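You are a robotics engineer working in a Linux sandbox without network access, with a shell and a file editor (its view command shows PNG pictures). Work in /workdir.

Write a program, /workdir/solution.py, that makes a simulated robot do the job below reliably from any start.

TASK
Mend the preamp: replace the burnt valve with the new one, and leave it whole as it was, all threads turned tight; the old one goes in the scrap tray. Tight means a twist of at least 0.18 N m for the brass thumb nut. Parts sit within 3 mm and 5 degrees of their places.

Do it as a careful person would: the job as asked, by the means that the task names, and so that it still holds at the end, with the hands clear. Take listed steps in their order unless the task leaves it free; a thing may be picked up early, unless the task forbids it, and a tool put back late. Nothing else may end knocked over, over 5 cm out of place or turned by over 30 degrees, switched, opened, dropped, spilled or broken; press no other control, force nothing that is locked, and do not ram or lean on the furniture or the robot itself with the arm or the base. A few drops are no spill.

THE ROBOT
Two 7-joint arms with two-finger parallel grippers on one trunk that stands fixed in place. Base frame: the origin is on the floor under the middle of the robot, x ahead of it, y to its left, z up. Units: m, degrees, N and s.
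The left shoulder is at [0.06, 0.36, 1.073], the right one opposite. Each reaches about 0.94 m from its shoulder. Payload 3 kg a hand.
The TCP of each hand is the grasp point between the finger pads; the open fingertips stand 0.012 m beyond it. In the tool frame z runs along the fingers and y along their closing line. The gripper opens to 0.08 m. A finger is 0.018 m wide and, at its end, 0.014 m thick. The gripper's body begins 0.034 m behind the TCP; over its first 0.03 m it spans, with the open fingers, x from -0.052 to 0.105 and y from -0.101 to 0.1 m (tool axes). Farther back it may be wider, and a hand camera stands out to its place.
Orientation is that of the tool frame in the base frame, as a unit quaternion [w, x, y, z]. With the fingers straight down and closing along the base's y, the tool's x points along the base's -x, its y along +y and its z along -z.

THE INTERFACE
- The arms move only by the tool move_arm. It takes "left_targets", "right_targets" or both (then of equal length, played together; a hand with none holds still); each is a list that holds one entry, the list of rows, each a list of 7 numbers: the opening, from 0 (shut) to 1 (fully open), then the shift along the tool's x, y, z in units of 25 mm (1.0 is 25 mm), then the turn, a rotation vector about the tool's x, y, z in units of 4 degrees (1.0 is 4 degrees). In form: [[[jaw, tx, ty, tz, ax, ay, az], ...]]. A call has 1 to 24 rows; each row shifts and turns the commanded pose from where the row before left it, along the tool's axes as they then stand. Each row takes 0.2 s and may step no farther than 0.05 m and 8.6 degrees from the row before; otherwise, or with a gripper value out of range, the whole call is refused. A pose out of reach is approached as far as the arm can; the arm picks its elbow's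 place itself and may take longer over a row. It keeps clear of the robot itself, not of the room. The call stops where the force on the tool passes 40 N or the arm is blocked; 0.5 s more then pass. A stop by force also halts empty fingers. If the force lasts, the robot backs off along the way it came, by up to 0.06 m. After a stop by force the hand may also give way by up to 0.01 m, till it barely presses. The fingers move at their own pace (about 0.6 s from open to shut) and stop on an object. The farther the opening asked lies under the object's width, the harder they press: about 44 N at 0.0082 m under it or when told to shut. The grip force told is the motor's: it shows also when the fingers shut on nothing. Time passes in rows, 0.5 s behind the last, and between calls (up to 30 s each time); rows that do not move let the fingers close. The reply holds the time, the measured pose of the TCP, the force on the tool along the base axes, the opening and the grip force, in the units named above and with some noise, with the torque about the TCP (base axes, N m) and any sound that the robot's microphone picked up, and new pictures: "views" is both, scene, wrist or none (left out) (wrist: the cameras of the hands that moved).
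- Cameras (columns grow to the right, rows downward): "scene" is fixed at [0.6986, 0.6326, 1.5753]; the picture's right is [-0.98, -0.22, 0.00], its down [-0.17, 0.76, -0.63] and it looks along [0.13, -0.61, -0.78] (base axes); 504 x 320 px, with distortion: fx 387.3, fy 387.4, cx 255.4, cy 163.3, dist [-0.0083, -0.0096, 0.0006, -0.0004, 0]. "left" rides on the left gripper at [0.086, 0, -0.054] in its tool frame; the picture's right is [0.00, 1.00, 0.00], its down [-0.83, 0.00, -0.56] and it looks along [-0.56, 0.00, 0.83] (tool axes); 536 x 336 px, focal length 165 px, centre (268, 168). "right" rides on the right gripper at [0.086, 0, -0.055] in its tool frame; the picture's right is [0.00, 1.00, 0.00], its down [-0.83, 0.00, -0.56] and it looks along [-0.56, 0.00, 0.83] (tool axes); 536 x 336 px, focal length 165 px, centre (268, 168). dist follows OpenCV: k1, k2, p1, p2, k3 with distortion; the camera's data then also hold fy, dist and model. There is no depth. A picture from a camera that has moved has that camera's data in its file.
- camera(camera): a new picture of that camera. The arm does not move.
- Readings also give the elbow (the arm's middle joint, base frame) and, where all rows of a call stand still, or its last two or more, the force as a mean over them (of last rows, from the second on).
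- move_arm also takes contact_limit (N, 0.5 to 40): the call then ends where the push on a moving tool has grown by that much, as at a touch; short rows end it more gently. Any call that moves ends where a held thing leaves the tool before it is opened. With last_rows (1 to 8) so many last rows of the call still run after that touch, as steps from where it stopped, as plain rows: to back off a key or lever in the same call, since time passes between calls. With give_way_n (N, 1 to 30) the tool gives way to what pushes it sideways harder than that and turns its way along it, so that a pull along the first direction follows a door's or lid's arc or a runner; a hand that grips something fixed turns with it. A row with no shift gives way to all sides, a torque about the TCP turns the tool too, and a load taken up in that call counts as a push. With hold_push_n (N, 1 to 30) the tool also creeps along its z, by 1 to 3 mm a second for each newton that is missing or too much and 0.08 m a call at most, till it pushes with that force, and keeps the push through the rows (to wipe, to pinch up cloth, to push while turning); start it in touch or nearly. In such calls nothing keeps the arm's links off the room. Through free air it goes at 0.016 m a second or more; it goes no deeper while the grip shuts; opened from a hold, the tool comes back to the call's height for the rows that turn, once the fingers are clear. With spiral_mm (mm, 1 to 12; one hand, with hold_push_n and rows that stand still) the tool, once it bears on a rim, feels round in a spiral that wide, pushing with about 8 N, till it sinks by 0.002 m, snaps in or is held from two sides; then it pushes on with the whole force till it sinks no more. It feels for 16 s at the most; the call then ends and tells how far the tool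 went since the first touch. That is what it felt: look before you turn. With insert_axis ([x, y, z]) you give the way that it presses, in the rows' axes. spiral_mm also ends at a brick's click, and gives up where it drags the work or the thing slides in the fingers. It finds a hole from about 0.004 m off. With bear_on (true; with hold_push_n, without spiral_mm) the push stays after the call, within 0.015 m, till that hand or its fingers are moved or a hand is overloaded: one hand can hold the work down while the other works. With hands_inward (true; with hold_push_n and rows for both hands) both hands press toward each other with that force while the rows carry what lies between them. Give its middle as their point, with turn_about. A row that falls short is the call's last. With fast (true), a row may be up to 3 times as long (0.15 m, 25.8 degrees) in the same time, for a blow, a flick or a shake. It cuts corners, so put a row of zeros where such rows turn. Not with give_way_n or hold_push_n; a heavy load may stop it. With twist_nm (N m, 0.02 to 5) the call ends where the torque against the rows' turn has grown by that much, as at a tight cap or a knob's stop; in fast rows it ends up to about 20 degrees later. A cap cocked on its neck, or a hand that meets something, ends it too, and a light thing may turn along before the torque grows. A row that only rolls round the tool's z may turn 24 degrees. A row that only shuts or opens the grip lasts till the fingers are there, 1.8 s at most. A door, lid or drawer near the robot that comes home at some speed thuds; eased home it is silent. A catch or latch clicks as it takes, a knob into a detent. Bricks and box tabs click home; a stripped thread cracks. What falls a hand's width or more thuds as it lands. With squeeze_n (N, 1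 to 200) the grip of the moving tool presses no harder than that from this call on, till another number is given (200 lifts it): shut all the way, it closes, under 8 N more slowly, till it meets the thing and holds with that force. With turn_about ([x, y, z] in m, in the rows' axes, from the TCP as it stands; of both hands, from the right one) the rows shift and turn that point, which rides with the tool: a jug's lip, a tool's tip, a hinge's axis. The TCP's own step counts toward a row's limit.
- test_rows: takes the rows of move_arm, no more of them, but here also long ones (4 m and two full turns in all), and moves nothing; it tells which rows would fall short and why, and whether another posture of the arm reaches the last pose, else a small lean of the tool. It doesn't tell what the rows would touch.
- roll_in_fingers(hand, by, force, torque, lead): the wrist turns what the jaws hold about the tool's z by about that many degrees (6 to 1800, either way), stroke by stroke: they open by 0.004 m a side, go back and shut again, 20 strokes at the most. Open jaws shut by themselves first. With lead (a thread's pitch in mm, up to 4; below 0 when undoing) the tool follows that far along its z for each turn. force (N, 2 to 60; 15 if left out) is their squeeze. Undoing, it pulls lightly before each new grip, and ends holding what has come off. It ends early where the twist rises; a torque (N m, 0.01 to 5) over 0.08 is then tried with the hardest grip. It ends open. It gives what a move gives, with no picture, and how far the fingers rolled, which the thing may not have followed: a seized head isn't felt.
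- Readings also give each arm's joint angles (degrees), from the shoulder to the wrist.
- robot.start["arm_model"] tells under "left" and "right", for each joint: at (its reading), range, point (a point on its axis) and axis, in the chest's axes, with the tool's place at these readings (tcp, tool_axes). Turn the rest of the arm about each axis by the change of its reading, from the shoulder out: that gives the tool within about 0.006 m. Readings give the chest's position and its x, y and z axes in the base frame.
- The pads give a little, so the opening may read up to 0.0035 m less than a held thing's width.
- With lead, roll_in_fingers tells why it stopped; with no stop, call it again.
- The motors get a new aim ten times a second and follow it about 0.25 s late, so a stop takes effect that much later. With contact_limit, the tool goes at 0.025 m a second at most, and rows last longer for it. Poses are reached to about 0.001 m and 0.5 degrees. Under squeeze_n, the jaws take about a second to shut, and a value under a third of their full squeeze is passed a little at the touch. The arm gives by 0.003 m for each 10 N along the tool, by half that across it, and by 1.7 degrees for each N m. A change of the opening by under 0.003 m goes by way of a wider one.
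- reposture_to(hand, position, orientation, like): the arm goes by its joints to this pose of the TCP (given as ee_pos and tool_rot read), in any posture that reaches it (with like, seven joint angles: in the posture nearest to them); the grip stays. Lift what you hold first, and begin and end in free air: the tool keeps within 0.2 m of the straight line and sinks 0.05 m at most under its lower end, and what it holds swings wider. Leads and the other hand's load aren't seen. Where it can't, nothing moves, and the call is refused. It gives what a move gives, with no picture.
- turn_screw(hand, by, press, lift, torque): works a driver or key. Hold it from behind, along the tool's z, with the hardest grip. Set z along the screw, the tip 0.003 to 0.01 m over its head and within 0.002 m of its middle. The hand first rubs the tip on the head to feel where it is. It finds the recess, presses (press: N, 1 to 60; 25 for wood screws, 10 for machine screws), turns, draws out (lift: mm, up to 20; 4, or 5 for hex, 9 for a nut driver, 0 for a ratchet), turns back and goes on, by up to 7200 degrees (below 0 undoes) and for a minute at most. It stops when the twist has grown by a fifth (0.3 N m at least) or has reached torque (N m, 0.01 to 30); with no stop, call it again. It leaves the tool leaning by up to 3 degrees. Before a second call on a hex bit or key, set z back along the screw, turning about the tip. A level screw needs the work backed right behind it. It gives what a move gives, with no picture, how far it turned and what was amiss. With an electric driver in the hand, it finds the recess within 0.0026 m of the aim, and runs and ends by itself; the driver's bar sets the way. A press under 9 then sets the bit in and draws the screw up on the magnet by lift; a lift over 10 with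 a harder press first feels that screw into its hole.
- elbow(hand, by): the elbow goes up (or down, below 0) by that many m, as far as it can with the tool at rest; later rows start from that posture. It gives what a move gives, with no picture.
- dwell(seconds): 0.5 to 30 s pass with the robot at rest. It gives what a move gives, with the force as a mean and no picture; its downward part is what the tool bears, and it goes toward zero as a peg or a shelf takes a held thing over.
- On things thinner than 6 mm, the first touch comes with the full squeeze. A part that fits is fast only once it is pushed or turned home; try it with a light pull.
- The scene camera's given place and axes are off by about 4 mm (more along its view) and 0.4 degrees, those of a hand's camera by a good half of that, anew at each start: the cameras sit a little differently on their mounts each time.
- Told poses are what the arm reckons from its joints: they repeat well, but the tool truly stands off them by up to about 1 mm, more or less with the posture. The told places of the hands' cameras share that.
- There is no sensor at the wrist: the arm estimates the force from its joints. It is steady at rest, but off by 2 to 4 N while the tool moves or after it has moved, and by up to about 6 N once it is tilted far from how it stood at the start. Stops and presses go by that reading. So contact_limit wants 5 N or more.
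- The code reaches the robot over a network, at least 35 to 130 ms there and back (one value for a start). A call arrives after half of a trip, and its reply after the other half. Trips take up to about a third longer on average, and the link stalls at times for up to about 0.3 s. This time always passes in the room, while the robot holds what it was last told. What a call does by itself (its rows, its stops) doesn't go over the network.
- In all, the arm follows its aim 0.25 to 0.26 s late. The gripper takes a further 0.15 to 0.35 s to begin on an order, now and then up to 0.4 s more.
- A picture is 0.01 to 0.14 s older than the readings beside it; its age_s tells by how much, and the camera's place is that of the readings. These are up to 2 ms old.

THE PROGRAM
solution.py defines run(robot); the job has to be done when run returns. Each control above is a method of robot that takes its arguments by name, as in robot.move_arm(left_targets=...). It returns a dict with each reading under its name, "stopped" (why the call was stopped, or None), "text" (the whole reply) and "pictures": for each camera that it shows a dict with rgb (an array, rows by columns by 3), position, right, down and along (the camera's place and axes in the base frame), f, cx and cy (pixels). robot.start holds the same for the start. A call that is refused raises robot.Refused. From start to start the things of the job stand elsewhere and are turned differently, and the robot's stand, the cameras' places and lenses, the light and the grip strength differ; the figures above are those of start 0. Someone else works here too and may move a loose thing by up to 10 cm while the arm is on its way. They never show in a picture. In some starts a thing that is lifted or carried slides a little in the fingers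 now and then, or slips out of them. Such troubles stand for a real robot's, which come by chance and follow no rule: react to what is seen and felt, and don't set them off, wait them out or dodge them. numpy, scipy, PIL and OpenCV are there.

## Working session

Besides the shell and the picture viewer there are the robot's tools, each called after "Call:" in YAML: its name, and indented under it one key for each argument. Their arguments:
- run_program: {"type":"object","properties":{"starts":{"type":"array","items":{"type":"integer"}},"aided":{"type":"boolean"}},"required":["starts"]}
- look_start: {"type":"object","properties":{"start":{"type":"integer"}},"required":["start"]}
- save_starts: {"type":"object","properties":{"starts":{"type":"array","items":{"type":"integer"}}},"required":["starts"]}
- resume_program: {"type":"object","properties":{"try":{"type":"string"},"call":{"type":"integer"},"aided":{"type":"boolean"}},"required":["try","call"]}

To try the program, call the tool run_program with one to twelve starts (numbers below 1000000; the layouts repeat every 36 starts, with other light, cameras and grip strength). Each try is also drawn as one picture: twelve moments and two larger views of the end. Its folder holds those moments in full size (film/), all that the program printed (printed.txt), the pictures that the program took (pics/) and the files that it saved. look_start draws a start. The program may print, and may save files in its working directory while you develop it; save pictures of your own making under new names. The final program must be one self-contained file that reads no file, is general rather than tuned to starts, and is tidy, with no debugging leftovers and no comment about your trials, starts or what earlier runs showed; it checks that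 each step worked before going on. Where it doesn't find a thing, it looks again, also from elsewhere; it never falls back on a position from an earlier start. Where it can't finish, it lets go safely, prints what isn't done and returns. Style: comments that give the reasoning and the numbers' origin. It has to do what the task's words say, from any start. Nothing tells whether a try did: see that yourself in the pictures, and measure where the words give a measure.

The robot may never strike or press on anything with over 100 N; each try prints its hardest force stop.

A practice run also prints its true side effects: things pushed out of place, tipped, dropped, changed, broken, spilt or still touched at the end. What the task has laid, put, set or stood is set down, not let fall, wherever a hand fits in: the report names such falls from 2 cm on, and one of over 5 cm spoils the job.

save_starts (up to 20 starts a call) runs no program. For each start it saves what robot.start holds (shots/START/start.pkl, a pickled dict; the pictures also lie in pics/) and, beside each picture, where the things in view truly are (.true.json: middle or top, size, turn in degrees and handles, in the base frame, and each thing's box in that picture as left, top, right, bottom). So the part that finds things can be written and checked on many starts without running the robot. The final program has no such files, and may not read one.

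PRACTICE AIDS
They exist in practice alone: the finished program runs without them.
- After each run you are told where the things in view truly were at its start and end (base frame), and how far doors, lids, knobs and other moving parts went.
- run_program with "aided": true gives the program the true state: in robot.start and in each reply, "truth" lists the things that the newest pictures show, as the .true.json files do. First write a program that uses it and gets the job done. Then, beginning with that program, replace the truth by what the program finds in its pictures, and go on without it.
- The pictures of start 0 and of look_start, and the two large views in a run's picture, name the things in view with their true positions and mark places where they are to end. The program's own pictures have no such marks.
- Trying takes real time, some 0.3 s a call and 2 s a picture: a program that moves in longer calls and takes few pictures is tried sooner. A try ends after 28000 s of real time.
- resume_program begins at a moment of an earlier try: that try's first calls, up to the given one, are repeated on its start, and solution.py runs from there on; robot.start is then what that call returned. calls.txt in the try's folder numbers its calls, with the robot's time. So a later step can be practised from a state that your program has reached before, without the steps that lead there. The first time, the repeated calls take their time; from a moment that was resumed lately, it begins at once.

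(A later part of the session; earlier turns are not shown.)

Call:
run_program:
  starts: [2021,2022,2023,2024,2025,2026,2027,2028,2029,2030,2031,2032]

```text
start 2021: the program ran to its end; ended at 1063 s after 440 calls; force stops 0; side effects: none; picture: runs/056_start2021/film.png
truly, at the start (base frame, m): preamp middle [0.804, 0.108, 0.777], turned -84.0 degrees; valve cage middle [0.769, 0.124, 0.811], turned -84.0 degrees; new valve middle [0.796, 0.33, 0.75], turned -67.0 degrees; valve shield can middle [0.769, 0.124, 0.807], turned -84.0 degrees; brass thumb nut middle [0.762, 0.19, 0.787], turned -84.0 degrees; brass thumb nut middle [0.775, 0.058, 0.787], turned -84.0 degrees; scrap tray top [0.793, -0.151, 0.724], turned -104.0 degrees; preamp level knob middle [0.731, 0.017, 0.747], turned to 83.0 degrees (shut 0.0, open 300.0); scrap tray middle [0.793, -0.151, 0.734], turned -104.0 degrees; preamp bass knob middle [0.726, 0.062, 0.747], turned to 65.0 degrees (shut 0.0, open 300.0); preamp gain knob middle [0.722, 0.107, 0.747], turned to 47.0 degrees (shut 0.0, open 300.0)
truly, at the end (base frame, m): preamp middle [0.805, 0.107, 0.777], turned -84.0 degrees; valve cage middle [0.77, 0.124, 0.811], turned -84.0 degrees; valve shield can middle [0.77, 0.124, 0.807], turned -84.0 degrees; brass thumb nut middle [0.763, 0.189, 0.787], turned -93.0 degrees; brass thumb nut middle [0.776, 0.058, 0.787], turned -96.0 degrees; burnt valve middle [0.795, -0.149, 0.749], turned -90.0 degrees; scrap tray top [0.793, -0.151, 0.724], turned -104.0 degrees; spare valve tray middle [0.796, 0.33, 0.729], turned -67.0 degrees; preamp gain knob middle [0.723, 0.106, 0.747], turned to 47.0 degrees (shut 0.0, open 300.0)
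truly, parts that move: preamp level knob turns from 0 (shut) to 300 (open) degrees: 83 at the start, 83 to 83 on the way, 83 at the end; preamp bass knob turns from 0 (shut) to 300 (open) degrees: 65 at the start, 65 to 65 on the way, 65 at the end; preamp gain knob turns from 0 (shut) to 300 (open) degrees: 47 at the start, 47 to 47 on the way, 47 at the end
The preamp is mended.

start 2022: the program ran to its end; ended at 1096 s after 451 calls; force stops 0; side effects: none; picture: runs/056_start2022/film.png
truly, at the start (base frame, m): preamp middle [0.807, 0.086, 0.777], turned -77.0 degrees; valve cage middle [0.77, 0.098, 0.811], turned -77.0 degrees; new valve middle [0.822, 0.365, 0.75], turned -59.0 degrees; valve shield can middle [0.77, 0.098, 0.807], turned -77.0 degrees; brass thumb nut middle [0.755, 0.162, 0.787], turned -77.0 degrees; brass thumb nut middle [0.784, 0.033, 0.787], turned -77.0 degrees; scrap tray top [0.824, -0.15, 0.724], turned -68.0 degrees
truly, at the end (base frame, m): preamp middle [0.809, 0.086, 0.777], turned -77.0 degrees; valve cage middle [0.772, 0.099, 0.811], turned -77.0 degrees; valve shield can middle [0.772, 0.098, 0.807], turned -76.0 degrees; brass thumb nut middle [0.757, 0.162, 0.787], turned -73.0 degrees; brass thumb nut middle [0.786, 0.033, 0.787], turned 5.0 degrees; burnt valve middle [0.826, -0.152, 0.749], turned -90.0 degrees; scrap tray top [0.824, -0.15, 0.724], turned -68.0 degrees; spare valve tray middle [0.822, 0.365, 0.729], turned -59.0 degrees
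truly, parts that move: preamp level knob turns from 0 (shut) to 300 (open) degrees: 83 at the start, 83 to 83 on the way, 83 at the end; preamp bass knob turns from 0 (shut) to 300 (open) degrees: 65 at the start, 65 to 65 on the way, 65 at the end; preamp gain knob turns from 0 (shut) to 300 (open) degrees: 47 at the start, 47 to 47 on the way, 47 at the end
The preamp is mended.

start 2023: the program ran to its end; ended at 1051 s after 440 calls; force stops 0; side effects: none; picture: runs/056_start2023/film.png
truly, at the start (base frame, m): preamp middle [0.796, 0.095, 0.777], turned -76.0 degrees; valve cage middle [0.758, 0.106, 0.811], turned -76.0 degrees; new valve middle [0.805, 0.331, 0.75], turned -114.0 degrees; valve shield can middle [0.758, 0.106, 0.807], turned -76.0 degrees; brass thumb nut middle [0.741, 0.17, 0.787], turned -76.0 degrees; brass thumb nut middle [0.774, 0.042, 0.787], turned -76.0 degrees; scrap tray top [0.824, -0.187, 0.724], turned -107.0 degrees; spare valve tray middle [0.805, 0.331, 0.729], turned -114.0 degrees; preamp gain knob middle [0.714, 0.082, 0.747], turned to 47.0 degrees (shut 0.0, open 300.0); preamp level knob middle [0.737, -0.005, 0.747], turned to 83.0 degrees (shut 0.0, open 300.0); preamp bass knob middle [0.725, 0.038, 0.747], turned to 65.0 degrees (shut 0.0, open 300.0); scrap tray middle [0.824, -0.187, 0.734], turned -107.0 degrees
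truly, at the end (base frame, m): preamp middle [0.796, 0.095, 0.777], turned -76.0 degrees; valve cage middle [0.758, 0.106, 0.811], turned -76.0 degrees; valve shield can middle [0.758, 0.105, 0.807], turned -76.0 degrees; brass thumb nut middle [0.741, 0.169, 0.787], turned -84.0 degrees; brass thumb nut middle [0.774, 0.042, 0.787], turned 7.0 degrees; burnt valve middle [0.825, -0.185, 0.749], turned -90.0 degrees; scrap tray top [0.824, -0.187, 0.724], turned -107.0 degrees; spare valve tray middle [0.805, 0.331, 0.729], turned -114.0 degrees; preamp gain knob middle [0.714, 0.081, 0.747], turned to 47.0 degrees (shut 0.0, open 300.0)
truly, parts that move: preamp gain knob turns from 0 (shut) to 300 (open) degrees: 47 at the start, 47 to 47 on the way, 47 at the end; preamp level knob turns from 0 (shut) to 300 (open) degrees: 83 at the start, 83 to 83 on the way, 83 at the end; preamp bass knob turns from 0 (shut) to 300 (open) degrees: 65 at the start, 65 to 65 on the way, 65 at the end
The preamp is mended.

start 2024: the program ran to its end; ended at 1098 s after 444 calls; force stops 0; side effects: none; picture: runs/056_start2024/film.png
truly, at the start (base frame, m): preamp middle [0.791, 0.103, 0.777], turned -104.0 degrees; valve cage middle [0.763, 0.131, 0.811], turned -104.0 degrees; new valve middle [0.819, 0.359, 0.75], turned -97.0 degrees; valve shield can middle [0.763, 0.131, 0.807], turned -104.0 degrees; brass thumb nut middle [0.779, 0.195, 0.787], turned -104.0 degrees; brass thumb nut middle [0.747, 0.067, 0.787], turned -104.0 degrees; scrap tray top [0.816, -0.13, 0.724], turned -106.0 degrees; preamp gain knob middle [0.713, 0.13, 0.747], turned to 47.0 degrees (shut 0.0, open 300.0); preamp bass knob middle [0.702, 0.087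, 0.747], turned to 65.0 degrees (shut 0.0, open 300.0); spare valve tray middle [0.819, 0.359, 0.729], turned -97.0 degrees; preamp level knob middle [0.691, 0.043, 0.747], turned to 83.0 degrees (shut 0.0, open 300.0)
truly, at the end (base frame, m): preamp middle [0.79, 0.104, 0.777], turned -103.0 degrees; valve cage middle [0.763, 0.131, 0.811], turned -103.0 degrees; valve shield can middle [0.762, 0.131, 0.807], turned -104.0 degrees; brass thumb nut middle [0.777, 0.195, 0.787], turned -107.0 degrees; brass thumb nut middle [0.747, 0.067, 0.787], turned -5.0 degrees; burnt valve middle [0.814, -0.13, 0.749], turned -135.0 degrees; scrap tray top [0.816, -0.13, 0.724], turned -106.0 degrees; spare valve tray middle [0.819, 0.359, 0.729], turned -97.0 degrees; preamp gain knob middle [0.712, 0.13, 0.747], turned to 47.0 degrees (shut 0.0, open 300.0); preamp bass knob middle [0.702, 0.086, 0.747], turned to 65.0 degrees (shut 0.0, open 300.0)
truly, parts that move: preamp gain knob turns from 0 (shut) to 300 (open) degrees: 47 at the start, 47 to 47 on the way, 47 at the end; preamp bass knob turns from 0 (shut) to 300 (open) degrees: 65 at the start, 65 to 65 on the way, 65 at the end; preamp level knob turns from 0 (shut) to 300 (open) degrees: 83 at the start, 83 to 83 on the way, 83 at the end
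The preamp is mended.

start 2025: the program ran to its end; ended at 1115 s after 468 calls; force stops 0; side effects: none; picture: runs/056_start2025/film.png
truly, at the start (base frame, m): preamp middle [0.805, 0.113, 0.777], turned -91.0 degrees; valve cage middle [0.771, 0.134, 0.811], turned -91.0 degrees; new valve middle [0.806, 0.337, 0.75], turned -94.0 degrees; valve shield can middle [0.771, 0.134, 0.807], turned -91.0 degrees; brass thumb nut middle [0.772, 0.2, 0.787], turned -91.0 degrees; brass thumb nut middle [0.77, 0.068, 0.787], turned -91.0 degrees; scrap tray top [0.801, -0.116, 0.724], turned -68.0 degrees; scrap tray middle [0.801, -0.116, 0.734], turned -68.0 degrees; preamp level knob middle [0.722, 0.032, 0.747], turned to 83.0 degrees (shut 0.0, open 300.0); preamp bass knob middle [0.722, 0.077, 0.747], turned to 65.0 degrees (shut 0.0, open 300.0)
truly, at the end (base frame, m): preamp middle [0.804, 0.113, 0.777], turned -91.0 degrees; valve cage middle [0.771, 0.134, 0.811], turned -91.0 degrees; valve shield can middle [0.771, 0.133, 0.807], turned -91.0 degrees; brass thumb nut middle [0.771, 0.199, 0.787], turned -83.0 degrees; brass thumb nut middle [0.77, 0.067, 0.787], turned -87.0 degrees; burnt valve middle [0.802, -0.118, 0.749], turned -75.0 degrees; scrap tray top [0.802, -0.116, 0.724], turned -68.0 degrees; spare valve tray middle [0.806, 0.337, 0.729], turned -94.0 degrees; preamp gain knob middle [0.722, 0.122, 0.747], turned to 47.0 degrees (shut 0.0, open 300.0)
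truly, parts that move: preamp level knob turns from 0 (shut) to 300 (open) degrees: 83 at the start, 83 to 83 on the way, 83 at the end; preamp bass knob turns from 0 (shut) to 300 (open) degrees: 65 at the start, 65 to 65 on the way, 65 at the end; preamp gain knob turns from 0 (shut) to 300 (open) degrees: 47 at the start, 47 to 47 on the way, 47 at the end
Setback: the right thumb nut slipped out of the fingers.
The preamp is mended.

start 2026: the program ran to its end; ended at 1059 s after 424 calls; force stops 0; side effects: none; picture: runs/056_start2026/film.png
truly, at the start (base frame, m): preamp middle [0.792, 0.101, 0.777], turned -99.0 degrees; valve cage middle [0.761, 0.127, 0.811], turned -99.0 degrees; new valve middle [0.793, 0.323, 0.75], turned -72.0 degrees; valve shield can middle [0.761, 0.127, 0.807], turned -99.0 degrees; brass thumb nut middle [0.772, 0.192, 0.787], turned -99.0 degrees; brass thumb nut middle [0.751, 0.061, 0.787], turned -99.0 degrees; scrap tray top [0.8, -0.171, 0.724], turned -94.0 degrees; preamp level knob middle [0.697, 0.033, 0.747], turned to 83.0 degrees (shut 0.0, open 300.0); scrap tray middle [0.8, -0.171, 0.734], turned -94.0 degrees; preamp bass knob middle [0.704, 0.078, 0.747], turned to 65.0 degrees (shut 0.0, open 300.0); preamp gain knob middle [0.712, 0.122, 0.747], turned to 47.0 degrees (shut 0.0, open 300.0)
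truly, at the end (base frame, m): preamp middle [0.79, 0.1, 0.777], turned -99.0 degrees; valve cage middle [0.761, 0.125, 0.811], turned -99.0 degrees; valve shield can middle [0.76, 0.126, 0.807], turned -99.0 degrees; brass thumb nut middle [0.771, 0.191, 0.787], turned -94.0 degrees; brass thumb nut middle [0.749, 0.061, 0.787], turned -92.0 degrees; burnt valve middle [0.802, -0.17, 0.749], turned -90.0 degrees; scrap tray top [0.8, -0.171, 0.724], turned -94.0 degrees; spare valve tray middle [0.793, 0.323, 0.729], turned -72.0 degrees; preamp gain knob middle [0.71, 0.121, 0.747], turned to 47.0 degrees (shut 0.0, open 300.0); preamp bass knob middle [0.703, 0.077, 0.747], turned to 65.0 degrees (shut 0.0, open 300.0)
truly, parts that move: preamp level knob turns from 0 (shut) to 300 (open) degrees: 83 at the start, 83 to 83 on the way, 83 at the end; preamp bass knob turns from 0 (shut) to 300 (open) degrees: 65 at the start, 65 to 65 on the way, 65 at the end; preamp gain knob turns from 0 (shut) to 300 (open) degrees: 47 at the start, 47 to 47 on the way, 47 at the end
The preamp is mended.

start 2027: the program ran to its end; ended at 1059 s after 444 calls; force stops 0; side effects: none; picture: runs/056_start2027/film.png
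truly, at the start (base frame, m): preamp middle [0.807, 0.11, 0.777], turned -90.0 degrees; valve cage middle [0.774, 0.13, 0.811], turned -90.0 degrees; new valve middle [0.798, 0.352, 0.75], turned -98.0 degrees; valve shield can middle [0.774, 0.13, 0.807], turned -90.0 degrees; brass thumb nut middle [0.774, 0.196, 0.787], turned -90.0 degrees; brass thumb nut middle [0.773, 0.064, 0.787], turned -90.0 degrees; scrap tray top [0.802, -0.119, 0.724], turned -84.0 degrees; preamp level knob middle [0.725, 0.028, 0.747], turned to 83.0 degrees (shut 0.0, open 300.0); scrap tray middle [0.802, -0.119, 0.734], turned -84.0 degrees; spare valve tray middle [0.798, 0.352, 0.729], turned -98.0 degrees; preamp gain knob middle [0.725, 0.118, 0.747], turned to 47.0 degrees (shut 0.0, open 300.0); preamp bass knob middle [0.725, 0.073, 0.747], turned to 65.0 degrees (shut 0.0, open 300.0)
truly, at the end (base frame, m): preamp middle [0.811, 0.11, 0.777], turned -90.0 degrees; valve cage middle [0.777, 0.131, 0.811], turned -90.0 degrees; valve shield can middle [0.777, 0.131, 0.807], turned -90.0 degrees; brass thumb nut middle [0.777, 0.197, 0.787], turned -87.0 degrees; brass thumb nut middle [0.776, 0.065, 0.787], turned -90.0 degrees; burnt valve middle [0.805, -0.12, 0.749], turned -75.0 degrees; scrap tray top [0.802, -0.119, 0.724], turned -84.0 degrees; spare valve tray middle [0.798, 0.352, 0.729], turned -98.0 degrees; preamp gain knob middle [0.728, 0.119, 0.747], turned to 47.0 degrees (shut 0.0, open 300.0)
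truly, parts that move: preamp level knob turns from 0 (shut) to 300 (open) degrees: 83 at the start, 83 to 83 on the way, 83 at the end; preamp gain knob turns from 0 (shut) to 300 (open) degrees: 47 at the start, 47 to 47 on the way, 47 at the end; preamp bass knob turns from 0 (shut) to 300 (open) degrees: 65 at the start, 65 to 65 on the way, 65 at the end
The preamp is mended.

start 2028: the program ran to its end; ended at 1052 s after 432 calls; force stops 0; side effects: none; picture: runs/056_start2028/film.png
truly, at the start (base frame, m): preamp middle [0.791, 0.098, 0.777], turned -106.0 degrees; valve cage middle [0.764, 0.127, 0.811], turned -106.0 degrees; new valve middle [0.794, 0.357, 0.75], turned -82.0 degrees; valve shield can middle [0.764, 0.127, 0.807], turned -106.0 degrees; brass thumb nut middle [0.783, 0.19, 0.787], turned -106.0 degrees; brass thumb nut middle [0.746, 0.064, 0.787], turned -106.0 degrees; scrap tray top [0.818, -0.16, 0.724], turned -97.0 degrees; spare valve tray middle [0.794, 0.357, 0.729], turned -82.0 degrees; preamp gain knob middle [0.714, 0.129, 0.747], turned to 47.0 degrees (shut 0.0, open 300.0); preamp bass knob middle [0.702, 0.085, 0.747], turned to 65.0 degrees (shut 0.0, open 300.0); preamp level knob middle [0.689, 0.042, 0.747], turned to 83.0 degrees (shut 0.0, open 300.0)
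truly, at the end (base frame, m): preamp middle [0.789, 0.098, 0.777], turned -107.0 degrees; valve cage middle [0.762, 0.127, 0.811], turned -106.0 degrees; valve shield can middle [0.762, 0.127, 0.807], turned -107.0 degrees; brass thumb nut middle [0.781, 0.19, 0.787], turned -99.0 degrees; brass thumb nut middle [0.743, 0.064, 0.787], turned -97.0 degrees; burnt valve middle [0.819, -0.161, 0.749], turned -90.0 degrees; scrap tray top [0.818, -0.16, 0.724], turned -97.0 degrees; spare valve tray middle [0.794, 0.357, 0.729], turned -82.0 degrees; preamp gain knob middle [0.712, 0.129, 0.747], turned to 47.0 degrees (shut 0.0, open 300.0); preamp bass knob middle [0.699, 0.086, 0.747], turned to 65.0 degrees (shut 0.0, open 300.0)
truly, parts that move: preamp gain knob turns from 0 (shut) to 300 (open) degrees: 47 at the start, 47 to 47 on the way, 47 at the end; preamp bass knob turns from 0 (shut) to 300 (open) degrees: 65 at the start, 65 to 65 on the way, 65 at the end; preamp level knob turns from 0 (shut) to 300 (open) degrees: 83 at the start, 83 to 83 on the way, 83 at the end
The preamp is mended.

start 2029: the program ran to its end; ended at 1061 s after 436 calls; force stops 0; side effects: none; picture: runs/056_start2029/film.png
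truly, at the start (base frame, m): preamp middle [0.799, 0.088, 0.777], turned -80.0 degrees; valve cage middle [0.762, 0.102, 0.811], turned -80.0 degrees; new valve middle [0.794, 0.325, 0.75], turned -89.0 degrees; valve shield can middle [0.762, 0.102, 0.807], turned -80.0 degrees; brass thumb nut middle [0.75, 0.167, 0.787], turned -80.0 degrees; brass thumb nut middle [0.773, 0.037, 0.787], turned -80.0 degrees; scrap tray top [0.809, -0.176, 0.724], turned -67.0 degrees; preamp level knob middle [0.732, -0.007, 0.747], turned to 83.0 degrees (shut 0.0, open 300.0); preamp bass knob middle [0.724, 0.037, 0.747], turned to 65.0 degrees (shut 0.0, open 300.0); preamp gain knob middle [0.716, 0.081, 0.747], turned to 47.0 degrees (shut 0.0, open 300.0); scrap tray middle [0.809, -0.176, 0.734], turned -67.0 degrees
truly, at the end (base frame, m): preamp middle [0.799, 0.088, 0.777], turned -79.0 degrees; valve cage middle [0.762, 0.103, 0.811], turned -79.0 degrees; valve shield can middle [0.762, 0.102, 0.807], turned -80.0 degrees; brass thumb nut middle [0.749, 0.167, 0.787], turned -70.0 degrees; brass thumb nut middle [0.774, 0.037, 0.787], turned 7.0 degrees; burnt valve middle [0.809, -0.174, 0.749], turned -90.0 degrees; scrap tray top [0.809, -0.176, 0.724], turned -67.0 degrees; spare valve tray middle [0.794, 0.325, 0.729], turned -89.0 degrees; preamp gain knob middle [0.716, 0.081, 0.747], turned to 47.0 degrees (shut 0.0, open 300.0)
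truly, parts that move: preamp level knob turns from 0 (shut) to 300 (open) degrees: 83 at the start, 83 to 83 on the way, 83 at the end; preamp bass knob turns from 0 (shut) to 300 (open) degrees: 65 at the start, 65 to 65 on the way, 65 at the end; preamp gain knob turns from 0 (shut) to 300 (open) degrees: 47 at the start, 47 to 47 on the way, 47 at the end
The preamp is mended.

start 2030: the program ran to its end; ended at 1304 s after 551 calls; force stops 0; side effects: none; picture: runs/056_start2030/film.png
truly, at the start (base frame, m): preamp middle [0.81, 0.103, 0.777], turned -70.0 degrees; valve cage middle [0.771, 0.11, 0.811], turned -70.0 degrees; new valve middle [0.799, 0.343, 0.75], turned -73.0 degrees; valve shield can middle [0.771, 0.11, 0.807], turned -70.0 degrees; brass thumb nut middle [0.749, 0.172, 0.787], turned -70.0 degrees; brass thumb nut middle [0.794, 0.048, 0.787], turned -70.0 degrees; scrap tray top [0.8, -0.132, 0.724], turned -82.0 degrees; preamp gain knob middle [0.73, 0.082, 0.747], turned to 47.0 degrees (shut 0.0, open 300.0); spare valve tray middle [0.799, 0.343, 0.729], turned -73.0 degrees
truly, at the end (base frame, m): preamp middle [0.812, 0.1, 0.777], turned -70.0 degrees; valve cage middle [0.772, 0.108, 0.811], turned -70.0 degrees; valve shield can middle [0.773, 0.108, 0.807], turned -70.0 degrees; brass thumb nut middle [0.75, 0.17, 0.787], turned -66.0 degrees; brass thumb nut middle [0.795, 0.045, 0.787], turned -78.0 degrees; burnt valve middle [0.8, -0.131, 0.749], turned -90.0 degrees; scrap tray top [0.8, -0.132, 0.724], turned -82.0 degrees; spare valve tray middle [0.799, 0.343, 0.729], turned -73.0 degrees
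truly, parts that move: preamp gain knob turns from 0 (shut) to 300 (open) degrees: 47 at the start, 47 to 47 on the way, 47 at the end; preamp level knob turns from 0 (shut) to 300 (open) degrees: 83 at the start, 83 to 83 on the way, 83 at the end; preamp bass knob turns from 0 (shut) to 300 (open) degrees: 65 at the start, 65 to 65 on the way, 65 at the end
The preamp is mended.

start 2031: the program ran to its end; ended at 1078 s after 451 calls; force stops 0; side effects: none; picture: runs/056_start2031/film.png
truly, at the start (base frame, m): preamp middle [0.807, 0.081, 0.777], turned -98.0 degrees; valve cage middle [0.777, 0.105, 0.811], turned -98.0 degrees; new valve middle [0.806, 0.347, 0.75], turned -95.0 degrees; valve shield can middle [0.777, 0.105, 0.807], turned -98.0 degrees; brass thumb nut middle [0.786, 0.171, 0.787], turned -98.0 degrees; brass thumb nut middle [0.767, 0.04, 0.787], turned -98.0 degrees; scrap tray top [0.8, -0.148, 0.724], turned -71.0 degrees; preamp level knob middle [0.714, 0.011, 0.747], turned to 83.0 degrees (shut 0.0, open 300.0); preamp bass knob middle [0.721, 0.055, 0.747], turned to 65.0 degrees (shut 0.0, open 300.0); preamp gain knob middle [0.727, 0.1, 0.747], turned to 47.0 degrees (shut 0.0, open 300.0); scrap tray middle [0.8, -0.148, 0.734], turned -71.0 degrees
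truly, at the end (base frame, m): preamp middle [0.806, 0.081, 0.777], turned -98.0 degrees; valve cage middle [0.775, 0.105, 0.811], turned -98.0 degrees; valve shield can middle [0.775, 0.105, 0.807], turned -98.0 degrees; brass thumb nut middle [0.784, 0.171, 0.787], turned -92.0 degrees; brass thumb nut middle [0.766, 0.04, 0.787], turned -92.0 degrees; burnt valve middle [0.8, -0.149, 0.749], turned -75.0 degrees; scrap tray top [0.8, -0.148, 0.724], turned -71.0 degrees; spare valve tray middle [0.806, 0.347, 0.729], turned -95.0 degrees; preamp gain knob middle [0.725, 0.1, 0.747], turned to 47.0 degrees (shut 0.0, open 300.0)
truly, parts that move: preamp level knob turns from 0 (shut) to 300 (open) degrees: 83 at the start, 83 to 83 on the way, 83 at the end; preamp bass knob turns from 0 (shut) to 300 (open) degrees: 65 at the start, 65 to 65 on the way, 65 at the end; preamp gain knob turns from 0 (shut) to 300 (open) degrees: 47 at the start, 47 to 47 on the way, 47 at the end
The preamp is mended.

start 2032: the program ran to its end; ended at 1094 s after 460 calls; force stops 0; side effects: none; picture: runs/056_start2032/film.png
truly, at the start (base frame, m): preamp middle [0.792, 0.105, 0.777], turned -94.0 degrees; valve cage middle [0.759, 0.128, 0.811], turned -94.0 degrees; new valve middle [0.798, 0.352, 0.75], turned -83.0 degrees; valve shield can middle [0.759, 0.128, 0.807], turned -94.0 degrees; brass thumb nut middle [0.764, 0.194, 0.787], turned -94.0 degrees; brass thumb nut middle [0.755, 0.062, 0.787], turned -94.0 degrees; scrap tray top [0.816, -0.122, 0.724], turned -79.0 degrees; preamp level knob middle [0.704, 0.029, 0.747], turned to 83.0 degrees (shut 0.0, open 300.0); preamp bass knob middle [0.707, 0.074, 0.747],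 turned to 65.0 degrees (shut 0.0, open 300.0); preamp gain knob middle [0.71, 0.119, 0.747], turned to 47.0 degrees (shut 0.0, open 300.0); scrap tray middle [0.816, -0.122, 0.734], turned -79.0 degrees; spare valve tray middle [0.798, 0.352, 0.729], turned -83.0 degrees
truly, at the end (base frame, m): preamp middle [0.795, 0.105, 0.777], turned -94.0 degrees; valve cage middle [0.762, 0.126, 0.811], turned -94.0 degrees; valve shield can middle [0.762, 0.127, 0.807], turned -95.0 degrees; brass thumb nut middle [0.766, 0.193, 0.787], turned -89.0 degrees; brass thumb nut middle [0.758, 0.061, 0.787], turned -84.0 degrees; burnt valve middle [0.815, -0.123, 0.749], turned -60.0 degrees; scrap tray top [0.816, -0.122, 0.724], turned -79.0 degrees; spare valve tray middle [0.798, 0.352, 0.729], turned -83.0 degrees; preamp gain knob middle [0.713, 0.117, 0.747], turned to 47.0 degrees (shut 0.0, open 300.0); preamp bass knob middle [0.711, 0.072, 0.747], turned to 65.0 degrees (shut 0.0, open 300.0)
truly, parts that move: preamp level knob turns from 0 (shut) to 300 (open) degrees: 83 at the start, 83 to 83 on the way, 83 at the end; preamp bass knob turns from 0 (shut) to 300 (open) degrees: 65 at the start, 65 to 65 on the way, 65 at the end; preamp gain knob turns from 0 (shut) to 300 (open) degrees: 47 at the start, 47 to 47 on the way, 47 at the end
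The preamp is mended.
```

Call:
run_program:
  starts: [2033,2034,2035,3614,3616,3609,3633,3626,3650,3652]

```text
start 2033: the program ran to its end; ended at 1076 s after 439 calls; force stops 0; side effects: none; picture: runs/057_start2033/film.png
truly, at the start (base frame, m): preamp middle [0.797, 0.092, 0.777], turned -101.0 degrees; valve cage middle [0.768, 0.118, 0.811], turned -101.0 degrees; new valve middle [0.822, 0.336, 0.75], turned -81.0 degrees; valve shield can middle [0.768, 0.118, 0.807], turned -101.0 degrees; brass thumb nut middle [0.78, 0.182, 0.787], turned -101.0 degrees; brass thumb nut middle [0.755, 0.053, 0.787], turned -101.0 degrees; scrap tray top [0.806, -0.149, 0.724], turned -69.0 degrees; preamp level knob middle [0.701, 0.026, 0.747], turned to 83.0 degrees (shut 0.0, open 300.0)
truly, at the end (base frame, m): preamp middle [0.799, 0.091, 0.777], turned -101.0 degrees; valve cage middle [0.769, 0.117, 0.811], turned -102.0 degrees; valve shield can middle [0.769, 0.117, 0.807], turned -101.0 degrees; brass thumb nut middle [0.782, 0.182, 0.787], turned -100.0 degrees; brass thumb nut middle [0.756, 0.052, 0.787], turned -98.0 degrees; burnt valve middle [0.808, -0.147, 0.749], turned -75.0 degrees; scrap tray top [0.806, -0.149, 0.724], turned -69.0 degrees; spare valve tray middle [0.822, 0.336, 0.729], turned -81.0 degrees; preamp gain knob middle [0.719, 0.114, 0.747], turned to 47.0 degrees (shut 0.0, open 300.0)
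truly, parts that move: preamp level knob turns from 0 (shut) to 300 (open) degrees: 83 at the start, 83 to 83 on the way, 83 at the end; preamp bass knob turns from 0 (shut) to 300 (open) degrees: 65 at the start, 65 to 65 on the way, 65 at the end; preamp gain knob turns from 0 (shut) to 300 (open) degrees: 47 at the start, 47 to 47 on the way, 47 at the end
The preamp is mended.

start 2034: the program ran to its end; ended at 1074 s after 448 calls; force stops 0; side effects: none; picture: runs/057_start2034/film.png
truly, at the start (base frame, m): preamp middle [0.789, 0.104, 0.777], turned -94.0 degrees; valve cage middle [0.756, 0.126, 0.811], turned -94.0 degrees; new valve middle [0.815, 0.328, 0.75], turned -72.0 degrees; valve shield can middle [0.756, 0.126, 0.807], turned -94.0 degrees; brass thumb nut middle [0.761, 0.192, 0.787], turned -94.0 degrees; brass thumb nut middle [0.751, 0.061, 0.787], turned -94.0 degrees; scrap tray top [0.827, -0.161, 0.724], turned -81.0 degrees; scrap tray middle [0.827, -0.161, 0.734], turned -81.0 degrees; preamp level knob middle [0.701, 0.028, 0.747], turned to 83.0 degrees (shut 0.0, open 300.0); preamp bass knob middle [0.704, 0.073, 0.747], turned to 65.0 degrees (shut 0.0, open 300.0); preamp gain knob middle [0.707, 0.117, 0.747], turned to 47.0 degrees (shut 0.0, open 300.0); spare valve tray middle [0.815, 0.328, 0.729], turned -72.0 degrees
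truly, at the end (base frame, m): preamp middle [0.79, 0.104, 0.777], turned -94.0 degrees; valve cage middle [0.757, 0.125, 0.811], turned -94.0 degrees; valve shield can middle [0.757, 0.126, 0.807], turned -94.0 degrees; brass thumb nut middle [0.762, 0.192, 0.787], turned -91.0 degrees; brass thumb nut middle [0.752, 0.06, 0.787], turned -91.0 degrees; burnt valve middle [0.829, -0.162, 0.749], turned -90.0 degrees; scrap tray top [0.827, -0.161, 0.724], turned -81.0 degrees; spare valve tray middle [0.815, 0.328, 0.729], turned -72.0 degrees; preamp gain knob middle [0.708, 0.117, 0.747], turned to 47.0 degrees (shut 0.0, open 300.0); preamp bass knob middle [0.705, 0.072, 0.747], turned to 65.0 degrees (shut 0.0, open 300.0)
truly, parts that move: preamp level knob turns from 0 (shut) to 300 (open) degrees: 83 at the start, 83 to 83 on the way, 83 at the end; preamp bass knob turns from 0 (shut) to 300 (open) degrees: 65 at the start, 65 to 65 on the way, 65 at the end; preamp gain knob turns from 0 (shut) to 300 (open) degrees: 47 at the start, 47 to 47 on the way, 47 at the end
The preamp is mended.

start 2035: the program ran to its end; ended at 1056 s after 442 calls; force stops 0; side effects: none; picture: runs/057_start2035/film.png
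truly, at the start (base frame, m): preamp middle [0.809, 0.096, 0.777], turned -83.0 degrees; valve cage middle [0.773, 0.112, 0.811], turned -83.0 degrees; new valve middle [0.825, 0.319, 0.75], turned -71.0 degrees; valve shield can middle [0.773, 0.112, 0.807], turned -83.0 degrees; brass thumb nut middle [0.765, 0.178, 0.787], turned -83.0 degrees; brass thumb nut middle [0.781, 0.047, 0.787], turned -83.0 degrees; scrap tray top [0.825, -0.185, 0.724], turned -111.0 degrees; preamp level knob middle [0.737, 0.005, 0.747], turned to 83.0 degrees (shut 0.0, open 300.0); preamp bass knob middle [0.732, 0.05, 0.747], turned to 65.0 degrees (shut 0.0, open 300.0); scrap tray middle [0.825, -0.185, 0.734], turned -111.0 degrees; preamp gain knob middle [0.726, 0.094, 0.747], turned to 47.0 degrees (shut 0.0, open 300.0)
truly, at the end (base frame, m): preamp middle [0.81, 0.096, 0.777], turned -83.0 degrees; valve cage middle [0.775, 0.113, 0.811], turned -83.0 degrees; valve shield can middle [0.774, 0.112, 0.807], turned -83.0 degrees; brass thumb nut middle [0.766, 0.178, 0.787], turned -79.0 degrees; brass thumb nut middle [0.782, 0.047, 0.787], turned -89.0 degrees; burnt valve middle [0.827, -0.184, 0.749], turned -89.0 degrees; scrap tray top [0.826, -0.185, 0.724], turned -111.0 degrees; spare valve tray middle [0.825, 0.319, 0.729], turned -71.0 degrees; preamp gain knob middle [0.728, 0.094, 0.747], turned to 47.0 degrees (shut 0.0, open 300.0)
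truly, parts that move: preamp level knob turns from 0 (shut) to 300 (open) degrees: 83 at the start, 83 to 83 on the way, 83 at the end; preamp bass knob turns from 0 (shut) to 300 (open) degrees: 65 at the start, 65 to 65 on the way, 65 at the end; preamp gain knob turns from 0 (shut) to 300 (open) degrees: 47 at the start, 47 to 47 on the way, 47 at the end
The preamp is mended.

start 3614: the program ran to its end; ended at 1334 s after 556 calls; force stops 0; side effects: none; picture: runs/057_start3614/film.png
truly, at the start (base frame, m): preamp middle [0.81, 0.103, 0.777], turned -70.0 degrees; valve cage middle [0.771, 0.11, 0.811], turned -70.0 degrees; new valve middle [0.799, 0.343, 0.75], turned -73.0 degrees; valve shield can middle [0.771, 0.11, 0.807], turned -70.0 degrees; brass thumb nut middle [0.749, 0.172, 0.787], turned -70.0 degrees; brass thumb nut middle [0.794, 0.048, 0.787], turned -70.0 degrees; scrap tray top [0.8, -0.132, 0.724], turned -82.0 degrees; scrap tray middle [0.8, -0.132, 0.734], turned -82.0 degrees; preamp level knob middle [0.761, -0.003, 0.747], turned to 83.0 degrees (shut 0.0, open 300.0)
truly, at the end (base frame, m): preamp middle [0.814, 0.101, 0.777], turned -70.0 degrees; valve cage middle [0.775, 0.109, 0.811], turned -69.0 degrees; valve shield can middle [0.775, 0.108, 0.807], turned -70.0 degrees; brass thumb nut middle [0.752, 0.17, 0.787], turned -67.0 degrees; brass thumb nut middle [0.798, 0.046, 0.787], turned -32.0 degrees; burnt valve middle [0.802, -0.134, 0.749], turned -90.0 degrees; scrap tray top [0.8, -0.132, 0.724], turned -82.0 degrees; spare valve tray middle [0.799, 0.343, 0.729], turned -73.0 degrees
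truly, parts that move: preamp level knob turns from 0 (shut) to 300 (open) degrees: 83 at the start, 83 to 83 on the way, 83 at the end; preamp bass knob turns from 0 (shut) to 300 (open) degrees: 65 at the start, 65 to 65 on the way, 65 at the end; preamp gain knob turns from 0 (shut) to 300 (open) degrees: 47 at the start, 47 to 47 on the way, 47 at the end
Setback: the fingers met something on the way to the right thumb nut.
The preamp is mended.

start 3616: the program ran to its end; ended at 1079 s after 471 calls; force stops 0; side effects: none; picture: runs/057_start3616/film.png
truly, at the start (base frame, m): preamp middle [0.792, 0.106, 0.777], turned -94.0 degrees; valve cage middle [0.759, 0.128, 0.811], turned -94.0 degrees; new valve middle [0.797, 0.352, 0.75], turned -83.0 degrees; valve shield can middle [0.759, 0.128, 0.807], turned -94.0 degrees; brass thumb nut middle [0.764, 0.194, 0.787], turned -94.0 degrees; brass thumb nut middle [0.755, 0.062, 0.787], turned -94.0 degrees; scrap tray top [0.816, -0.121, 0.724], turned -79.0 degrees; preamp level knob middle [0.704, 0.029, 0.747], turned to 83.0 degrees (shut 0.0, open 300.0); preamp bass knob middle [0.707, 0.074, 0.747], turned to 65.0 degrees (shut 0.0, open 300.0); scrap tray middle [0.816, -0.121, 0.734], turned -79.0 degrees; preamp gain knob middle [0.71, 0.119, 0.747], turned to 47.0 degrees (shut 0.0, open 300.0)
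truly, at the end (base frame, m): preamp middle [0.791, 0.106, 0.777], turned -94.0 degrees; valve cage middle [0.759, 0.129, 0.811], turned -94.0 degrees; valve shield can middle [0.758, 0.129, 0.807], turned -94.0 degrees; brass thumb nut middle [0.763, 0.194, 0.787], turned -88.0 degrees; brass thumb nut middle [0.754, 0.063, 0.787], turned -88.0 degrees; burnt valve middle [0.816, -0.122, 0.749], turned -60.0 degrees; scrap tray top [0.816, -0.121, 0.724], turned -79.0 degrees; spare valve tray middle [0.797, 0.353, 0.729], turned -83.0 degrees; preamp gain knob middle [0.709, 0.12, 0.747], turned to 47.0 degrees (shut 0.0, open 300.0); preamp bass knob middle [0.706, 0.075, 0.747], turned to 65.0 degrees (shut 0.0, open 300.0)
truly, parts that move: preamp level knob turns from 0 (shut) to 300 (open) degrees: 83 at the start, 83 to 83 on the way, 83 at the end; preamp bass knob turns from 0 (shut) to 300 (open) degrees: 65 at the start, 65 to 65 on the way, 65 at the end; preamp gain knob turns from 0 (shut) to 300 (open) degrees: 47 at the start, 47 to 47 on the way, 47 at the end
The preamp is mended.

start 3609: the program ran to its end; ended at 1055 s after 440 calls; force stops 0; side effects: none; picture: runs/057_start3609/film.png
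truly, at the start (base frame, m): preamp middle [0.805, 0.113, 0.777], turned -91.0 degrees; valve cage middle [0.771, 0.133, 0.811], turned -91.0 degrees; new valve middle [0.807, 0.337, 0.75], turned -94.0 degrees; valve shield can middle [0.771, 0.133, 0.807], turned -91.0 degrees; brass thumb nut middle [0.772, 0.199, 0.787], turned -91.0 degrees; brass thumb nut middle [0.77, 0.067, 0.787], turned -91.0 degrees; scrap tray top [0.801, -0.117, 0.724], turned -68.0 degrees; preamp level knob middle [0.722, 0.031, 0.747], turned to 83.0 degrees (shut 0.0, open 300.0); preamp bass knob middle [0.722, 0.076, 0.747], turned to 65.0 degrees (shut 0.0, open 300.0); scrap tray middle [0.801, -0.117, 0.734], turned -68.0 degrees; preamp gain knob middle [0.723, 0.121, 0.747], turned to 47.0 degrees (shut 0.0, open 300.0); spare valve tray middle [0.807, 0.337, 0.729], turned -94.0 degrees
truly, at the end (base frame, m): preamp middle [0.803, 0.112, 0.777], turned -90.0 degrees; valve cage middle [0.769, 0.132, 0.811], turned -90.0 degrees; valve shield can middle [0.769, 0.133, 0.807], turned -90.0 degrees; brass thumb nut middle [0.769, 0.199, 0.787], turned -87.0 degrees; brass thumb nut middle [0.769, 0.067, 0.787], turned -88.0 degrees; burnt valve middle [0.803, -0.115, 0.749], turned -75.0 degrees; scrap tray top [0.801, -0.117, 0.724], turned -68.0 degrees; spare valve tray middle [0.807, 0.337, 0.729], turned -94.0 degrees; preamp gain knob middle [0.721, 0.12, 0.747], turned to 47.0 degrees (shut 0.0, open 300.0); preamp bass knob middle [0.72, 0.075, 0.747], turned to 65.0 degrees (shut 0.0, open 300.0)
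truly, parts that move: preamp level knob turns from 0 (shut) to 300 (open) degrees: 83 at the start, 83 to 83 on the way, 83 at the end; preamp bass knob turns from 0 (shut) to 300 (open) degrees: 65 at the start, 65 to 65 on the way, 65 at the end; preamp gain knob turns from 0 (shut) to 300 (open) degrees: 47 at the start, 47 to 47 on the way, 47 at the end
The preamp is mended.

start 3633: the program ran to its end; ended at 1169 s after 515 calls; force stops 0; side effects: none; picture: runs/057_start3633/film.png
truly, at the start (base frame, m): preamp middle [0.783, 0.085, 0.777], turned -74.0 degrees; valve cage middle [0.745, 0.095, 0.811], turned -74.0 degrees; new valve middle [0.808, 0.322, 0.75], turned -81.0 degrees; valve shield can middle [0.745, 0.095, 0.807], turned -74.0 degrees; brass thumb nut middle [0.727, 0.159, 0.787], turned -74.0 degrees; brass thumb nut middle [0.763, 0.032, 0.787], turned -74.0 degrees; scrap tray top [0.803, -0.146, 0.724], turned -102.0 degrees; preamp level knob middle [0.726, -0.016, 0.747], turned to 83.0 degrees (shut 0.0, open 300.0); scrap tray middle [0.803, -0.146, 0.734], turned -102.0 degrees; preamp bass knob middle [0.714, 0.027, 0.747], turned to 65.0 degrees (shut 0.0, open 300.0); preamp gain knob middle [0.702, 0.07, 0.747], turned to 47.0 degrees (shut 0.0, open 300.0)
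truly, at the end (base frame, m): preamp middle [0.781, 0.085, 0.777], turned -74.0 degrees; valve cage middle [0.744, 0.095, 0.811], turned -74.0 degrees; valve shield can middle [0.743, 0.095, 0.807], turned -75.0 degrees; brass thumb nut middle [0.725, 0.158, 0.787], turned -66.0 degrees; brass thumb nut middle [0.761, 0.031, 0.787], turned -112.0 degrees; burnt valve middle [0.804, -0.143, 0.749], turned -105.0 degrees; scrap tray top [0.803, -0.146, 0.724], turned -102.0 degrees; spare valve tray middle [0.808, 0.322, 0.729], turned -81.0 degrees; preamp gain knob middle [0.7, 0.07, 0.747], turned to 47.0 degrees (shut 0.0, open 300.0)
truly, parts that move: preamp level knob turns from 0 (shut) to 300 (open) degrees: 83 at the start, 83 to 83 on the way, 83 at the end; preamp bass knob turns from 0 (shut) to 300 (open) degrees: 65 at the start, 65 to 65 on the way, 65 at the end; preamp gain knob turns from 0 (shut) to 300 (open) degrees: 47 at the start, 47 to 47 on the way, 47 at the end
The preamp is mended.

start 3626: the program ran to its end; ended at 1097 s after 454 calls; force stops 0; side effects: none; picture: runs/057_start3626/film.png
truly, at the start (base frame, m): preamp middle [0.782, 0.084, 0.777], turned -92.0 degrees; valve cage middle [0.748, 0.105, 0.811], turned -92.0 degrees; new valve middle [0.807, 0.343, 0.75], turned -88.0 degrees; valve shield can middle [0.748, 0.105, 0.807], turned -92.0 degrees; brass thumb nut middle [0.751, 0.171, 0.787], turned -92.0 degrees; brass thumb nut middle [0.746, 0.039, 0.787], turned -92.0 degrees; scrap tray top [0.795, -0.187, 0.724], turned -70.0 degrees; preamp level knob middle [0.696, 0.005, 0.747], turned to 83.0 degrees (shut 0.0, open 300.0); preamp bass knob middle [0.698, 0.05, 0.747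], turned to 65.0 degrees (shut 0.0, open 300.0); preamp gain knob middle [0.7, 0.095, 0.747], turned to 47.0 degrees (shut 0.0, open 300.0); scrap tray middle [0.795, -0.187, 0.734], turned -70.0 degrees
truly, at the end (base frame, m): preamp middle [0.783, 0.084, 0.777], turned -92.0 degrees; valve cage middle [0.75, 0.106, 0.811], turned -92.0 degrees; valve shield can middle [0.75, 0.106, 0.807], turned -92.0 degrees; brass thumb nut middle [0.753, 0.171, 0.787], turned -85.0 degrees; brass thumb nut middle [0.747, 0.04, 0.787], turned 5.0 degrees; burnt valve middle [0.795, -0.188, 0.749], turned -90.0 degrees; scrap tray top [0.795, -0.187, 0.724], turned -70.0 degrees; spare valve tray middle [0.806, 0.344, 0.729], turned -88.0 degrees; preamp gain knob middle [0.701, 0.095, 0.747], turned to 47.0 degrees (shut 0.0, open 300.0)
truly, parts that move: preamp level knob turns from 0 (shut) to 300 (open) degrees: 83 at the start, 83 to 83.2 on the way, 83.2 at the end; preamp bass knob turns from 0 (shut) to 300 (open) degrees: 65 at the start, 65 to 65 on the way, 65 at the end; preamp gain knob turns from 0 (shut) to 300 (open) degrees: 47 at the start, 47 to 47 on the way, 47 at the end
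Setback: the right thumb nut slipped out of the fingers.
The preamp is mended.

start 3650: the program ran to its end; ended at 1371 s after 587 calls; force stops 0; side effects: none; picture: runs/057_start3650/film.png
truly, at the start (base frame, m): preamp middle [0.81, 0.103, 0.777], turned -70.0 degrees; valve cage middle [0.771, 0.11, 0.811], turned -70.0 degrees; new valve middle [0.799, 0.343, 0.75], turned -73.0 degrees; valve shield can middle [0.771, 0.11, 0.807], turned -70.0 degrees; brass thumb nut middle [0.749, 0.172, 0.787], turned -70.0 degrees; brass thumb nut middle [0.794, 0.048, 0.787], turned -70.0 degrees; scrap tray top [0.8, -0.132, 0.724], turned -82.0 degrees
truly, at the end (base frame, m): preamp middle [0.811, 0.103, 0.777], turned -70.0 degrees; valve cage middle [0.773, 0.111, 0.811], turned -70.0 degrees; valve shield can middle [0.773, 0.11, 0.807], turned -70.0 degrees; brass thumb nut middle [0.75, 0.172, 0.787], turned -66.0 degrees; brass thumb nut middle [0.795, 0.048, 0.787], turned -22.0 degrees; burnt valve middle [0.801, -0.133, 0.749], turned -90.0 degrees; scrap tray top [0.8, -0.132, 0.724], turned -82.0 degrees; spare valve tray middle [0.799, 0.343, 0.729], turned -73.0 degrees; preamp gain knob middle [0.732, 0.082, 0.747], turned to 47.0 degrees (shut 0.0, open 300.0)
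truly, parts that move: preamp level knob turns from 0 (shut) to 300 (open) degrees: 83 at the start, 83 to 83 on the way, 83 at the end; preamp bass knob turns from 0 (shut) to 300 (open) degrees: 65 at the start, 65 to 65 on the way, 65 at the end; preamp gain knob turns from 0 (shut) to 300 (open) degrees: 47 at the start, 47 to 47 on the way, 47 at the end
Setback: the valve cage hangs too low or askew in the fingers.
The preamp is mended.

start 3652: the program ran to its end; ended at 1108 s after 465 calls; force stops 0; side effects: none; picture: runs/057_start3652/film.png
truly, at the start (base frame, m): preamp middle [0.792, 0.105, 0.777], turned -94.0 degrees; valve cage middle [0.759, 0.128, 0.811], turned -94.0 degrees; new valve middle [0.798, 0.352, 0.75], turned -83.0 degrees; valve shield can middle [0.759, 0.128, 0.807], turned -94.0 degrees; brass thumb nut middle [0.764, 0.194, 0.787], turned -94.0 degrees; brass thumb nut middle [0.755, 0.062, 0.787], turned -94.0 degrees; scrap tray top [0.816, -0.122, 0.724], turned -79.0 degrees; preamp level knob middle [0.704, 0.029, 0.747], turned to 83.0 degrees (shut 0.0, open 300.0)
truly, at the end (base frame, m): preamp middle [0.791, 0.105, 0.777], turned -94.0 degrees; valve cage middle [0.758, 0.127, 0.811], turned -94.0 degrees; valve shield can middle [0.758, 0.127, 0.807], turned -94.0 degrees; brass thumb nut middle [0.762, 0.193, 0.787], turned -86.0 degrees; brass thumb nut middle [0.754, 0.062, 0.787], turned -86.0 degrees; burnt valve middle [0.818, -0.119, 0.749], turned -60.0 degrees; scrap tray top [0.816, -0.122, 0.724], turned -79.0 degrees; spare valve tray middle [0.798, 0.352, 0.729], turned -83.0 degrees; preamp gain knob middle [0.709, 0.118, 0.747], turned to 47.0 degrees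 (shut 0.0, open 300.0); preamp bass knob middle [0.706, 0.073, 0.747], turned to 65.0 degrees (shut 0.0, open 300.0)
truly, parts that move: preamp level knob turns from 0 (shut) to 300 (open) degrees: 83 at the start, 83 to 83 on the way, 83 at the end; preamp bass knob turns from 0 (shut) to 300 (open) degrees: 65 at the start, 65 to 65 on the way, 65 at the end; preamp gain knob turns from 0 (shut) to 300 (open) degrees: 47 at the start, 47 to 47 on the way, 47 at the end
The preamp is mended.
```

```bash
cd /workdir; cmp solution.py runs/057_start3652/solution.py && cmp solution.py runs/051_start200/solution.py && echo "same file as tried"; cat runs/05{1,5,6,7}_start*/printed.txt | sort | uniq -c; python -m pyflakes solution.py; grep -nE "^(import|from) |open\(|truth|pickle" solution.py; grep -niE "start [0-9]|trial|earlier run|debug" solution.py
```

```text
same file as tried
      1 Setback: the fingers met something on the way to the right thumb nut.
      1 Setback: the left thumb nut slipped out of the fingers.
      4 Setback: the right thumb nut slipped out of the fingers.
      2 Setback: the valve cage hangs too low or askew in the fingers.
      2 Setback: the valve shield can hangs too low or askew in the fingers.
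     46 The preamp is mended.
7:from functools import partial
9:import cv2
10:import numpy as np
11:from scipy.ndimage import map_coordinates
12:from scipy.optimize import least_squares
13:from scipy.spatial.transform import Rotation
python3.13: No module named pyflakes
```

View /workdir/runs/057_start3626/film.png

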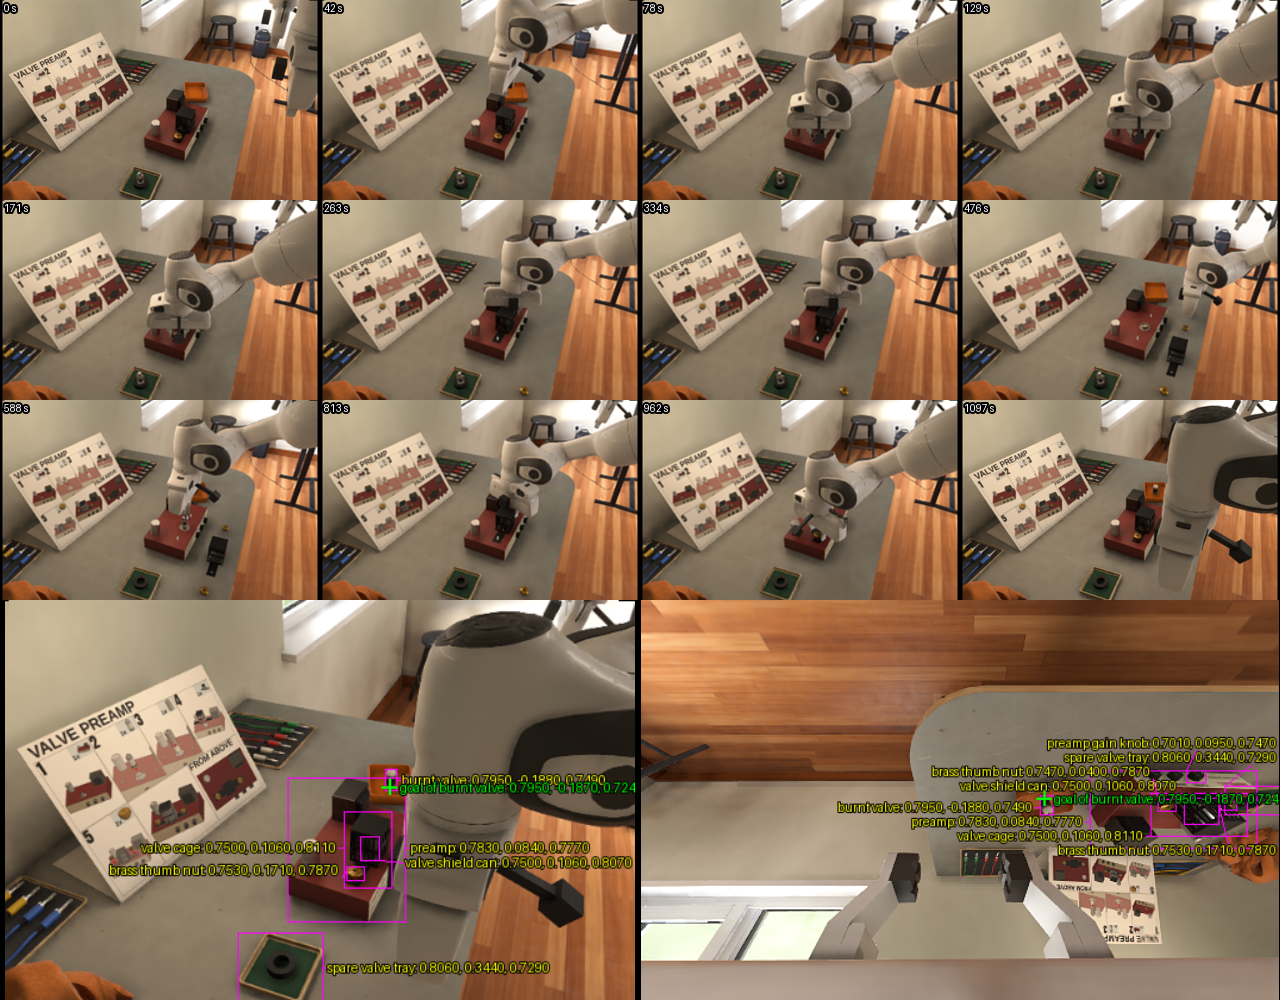

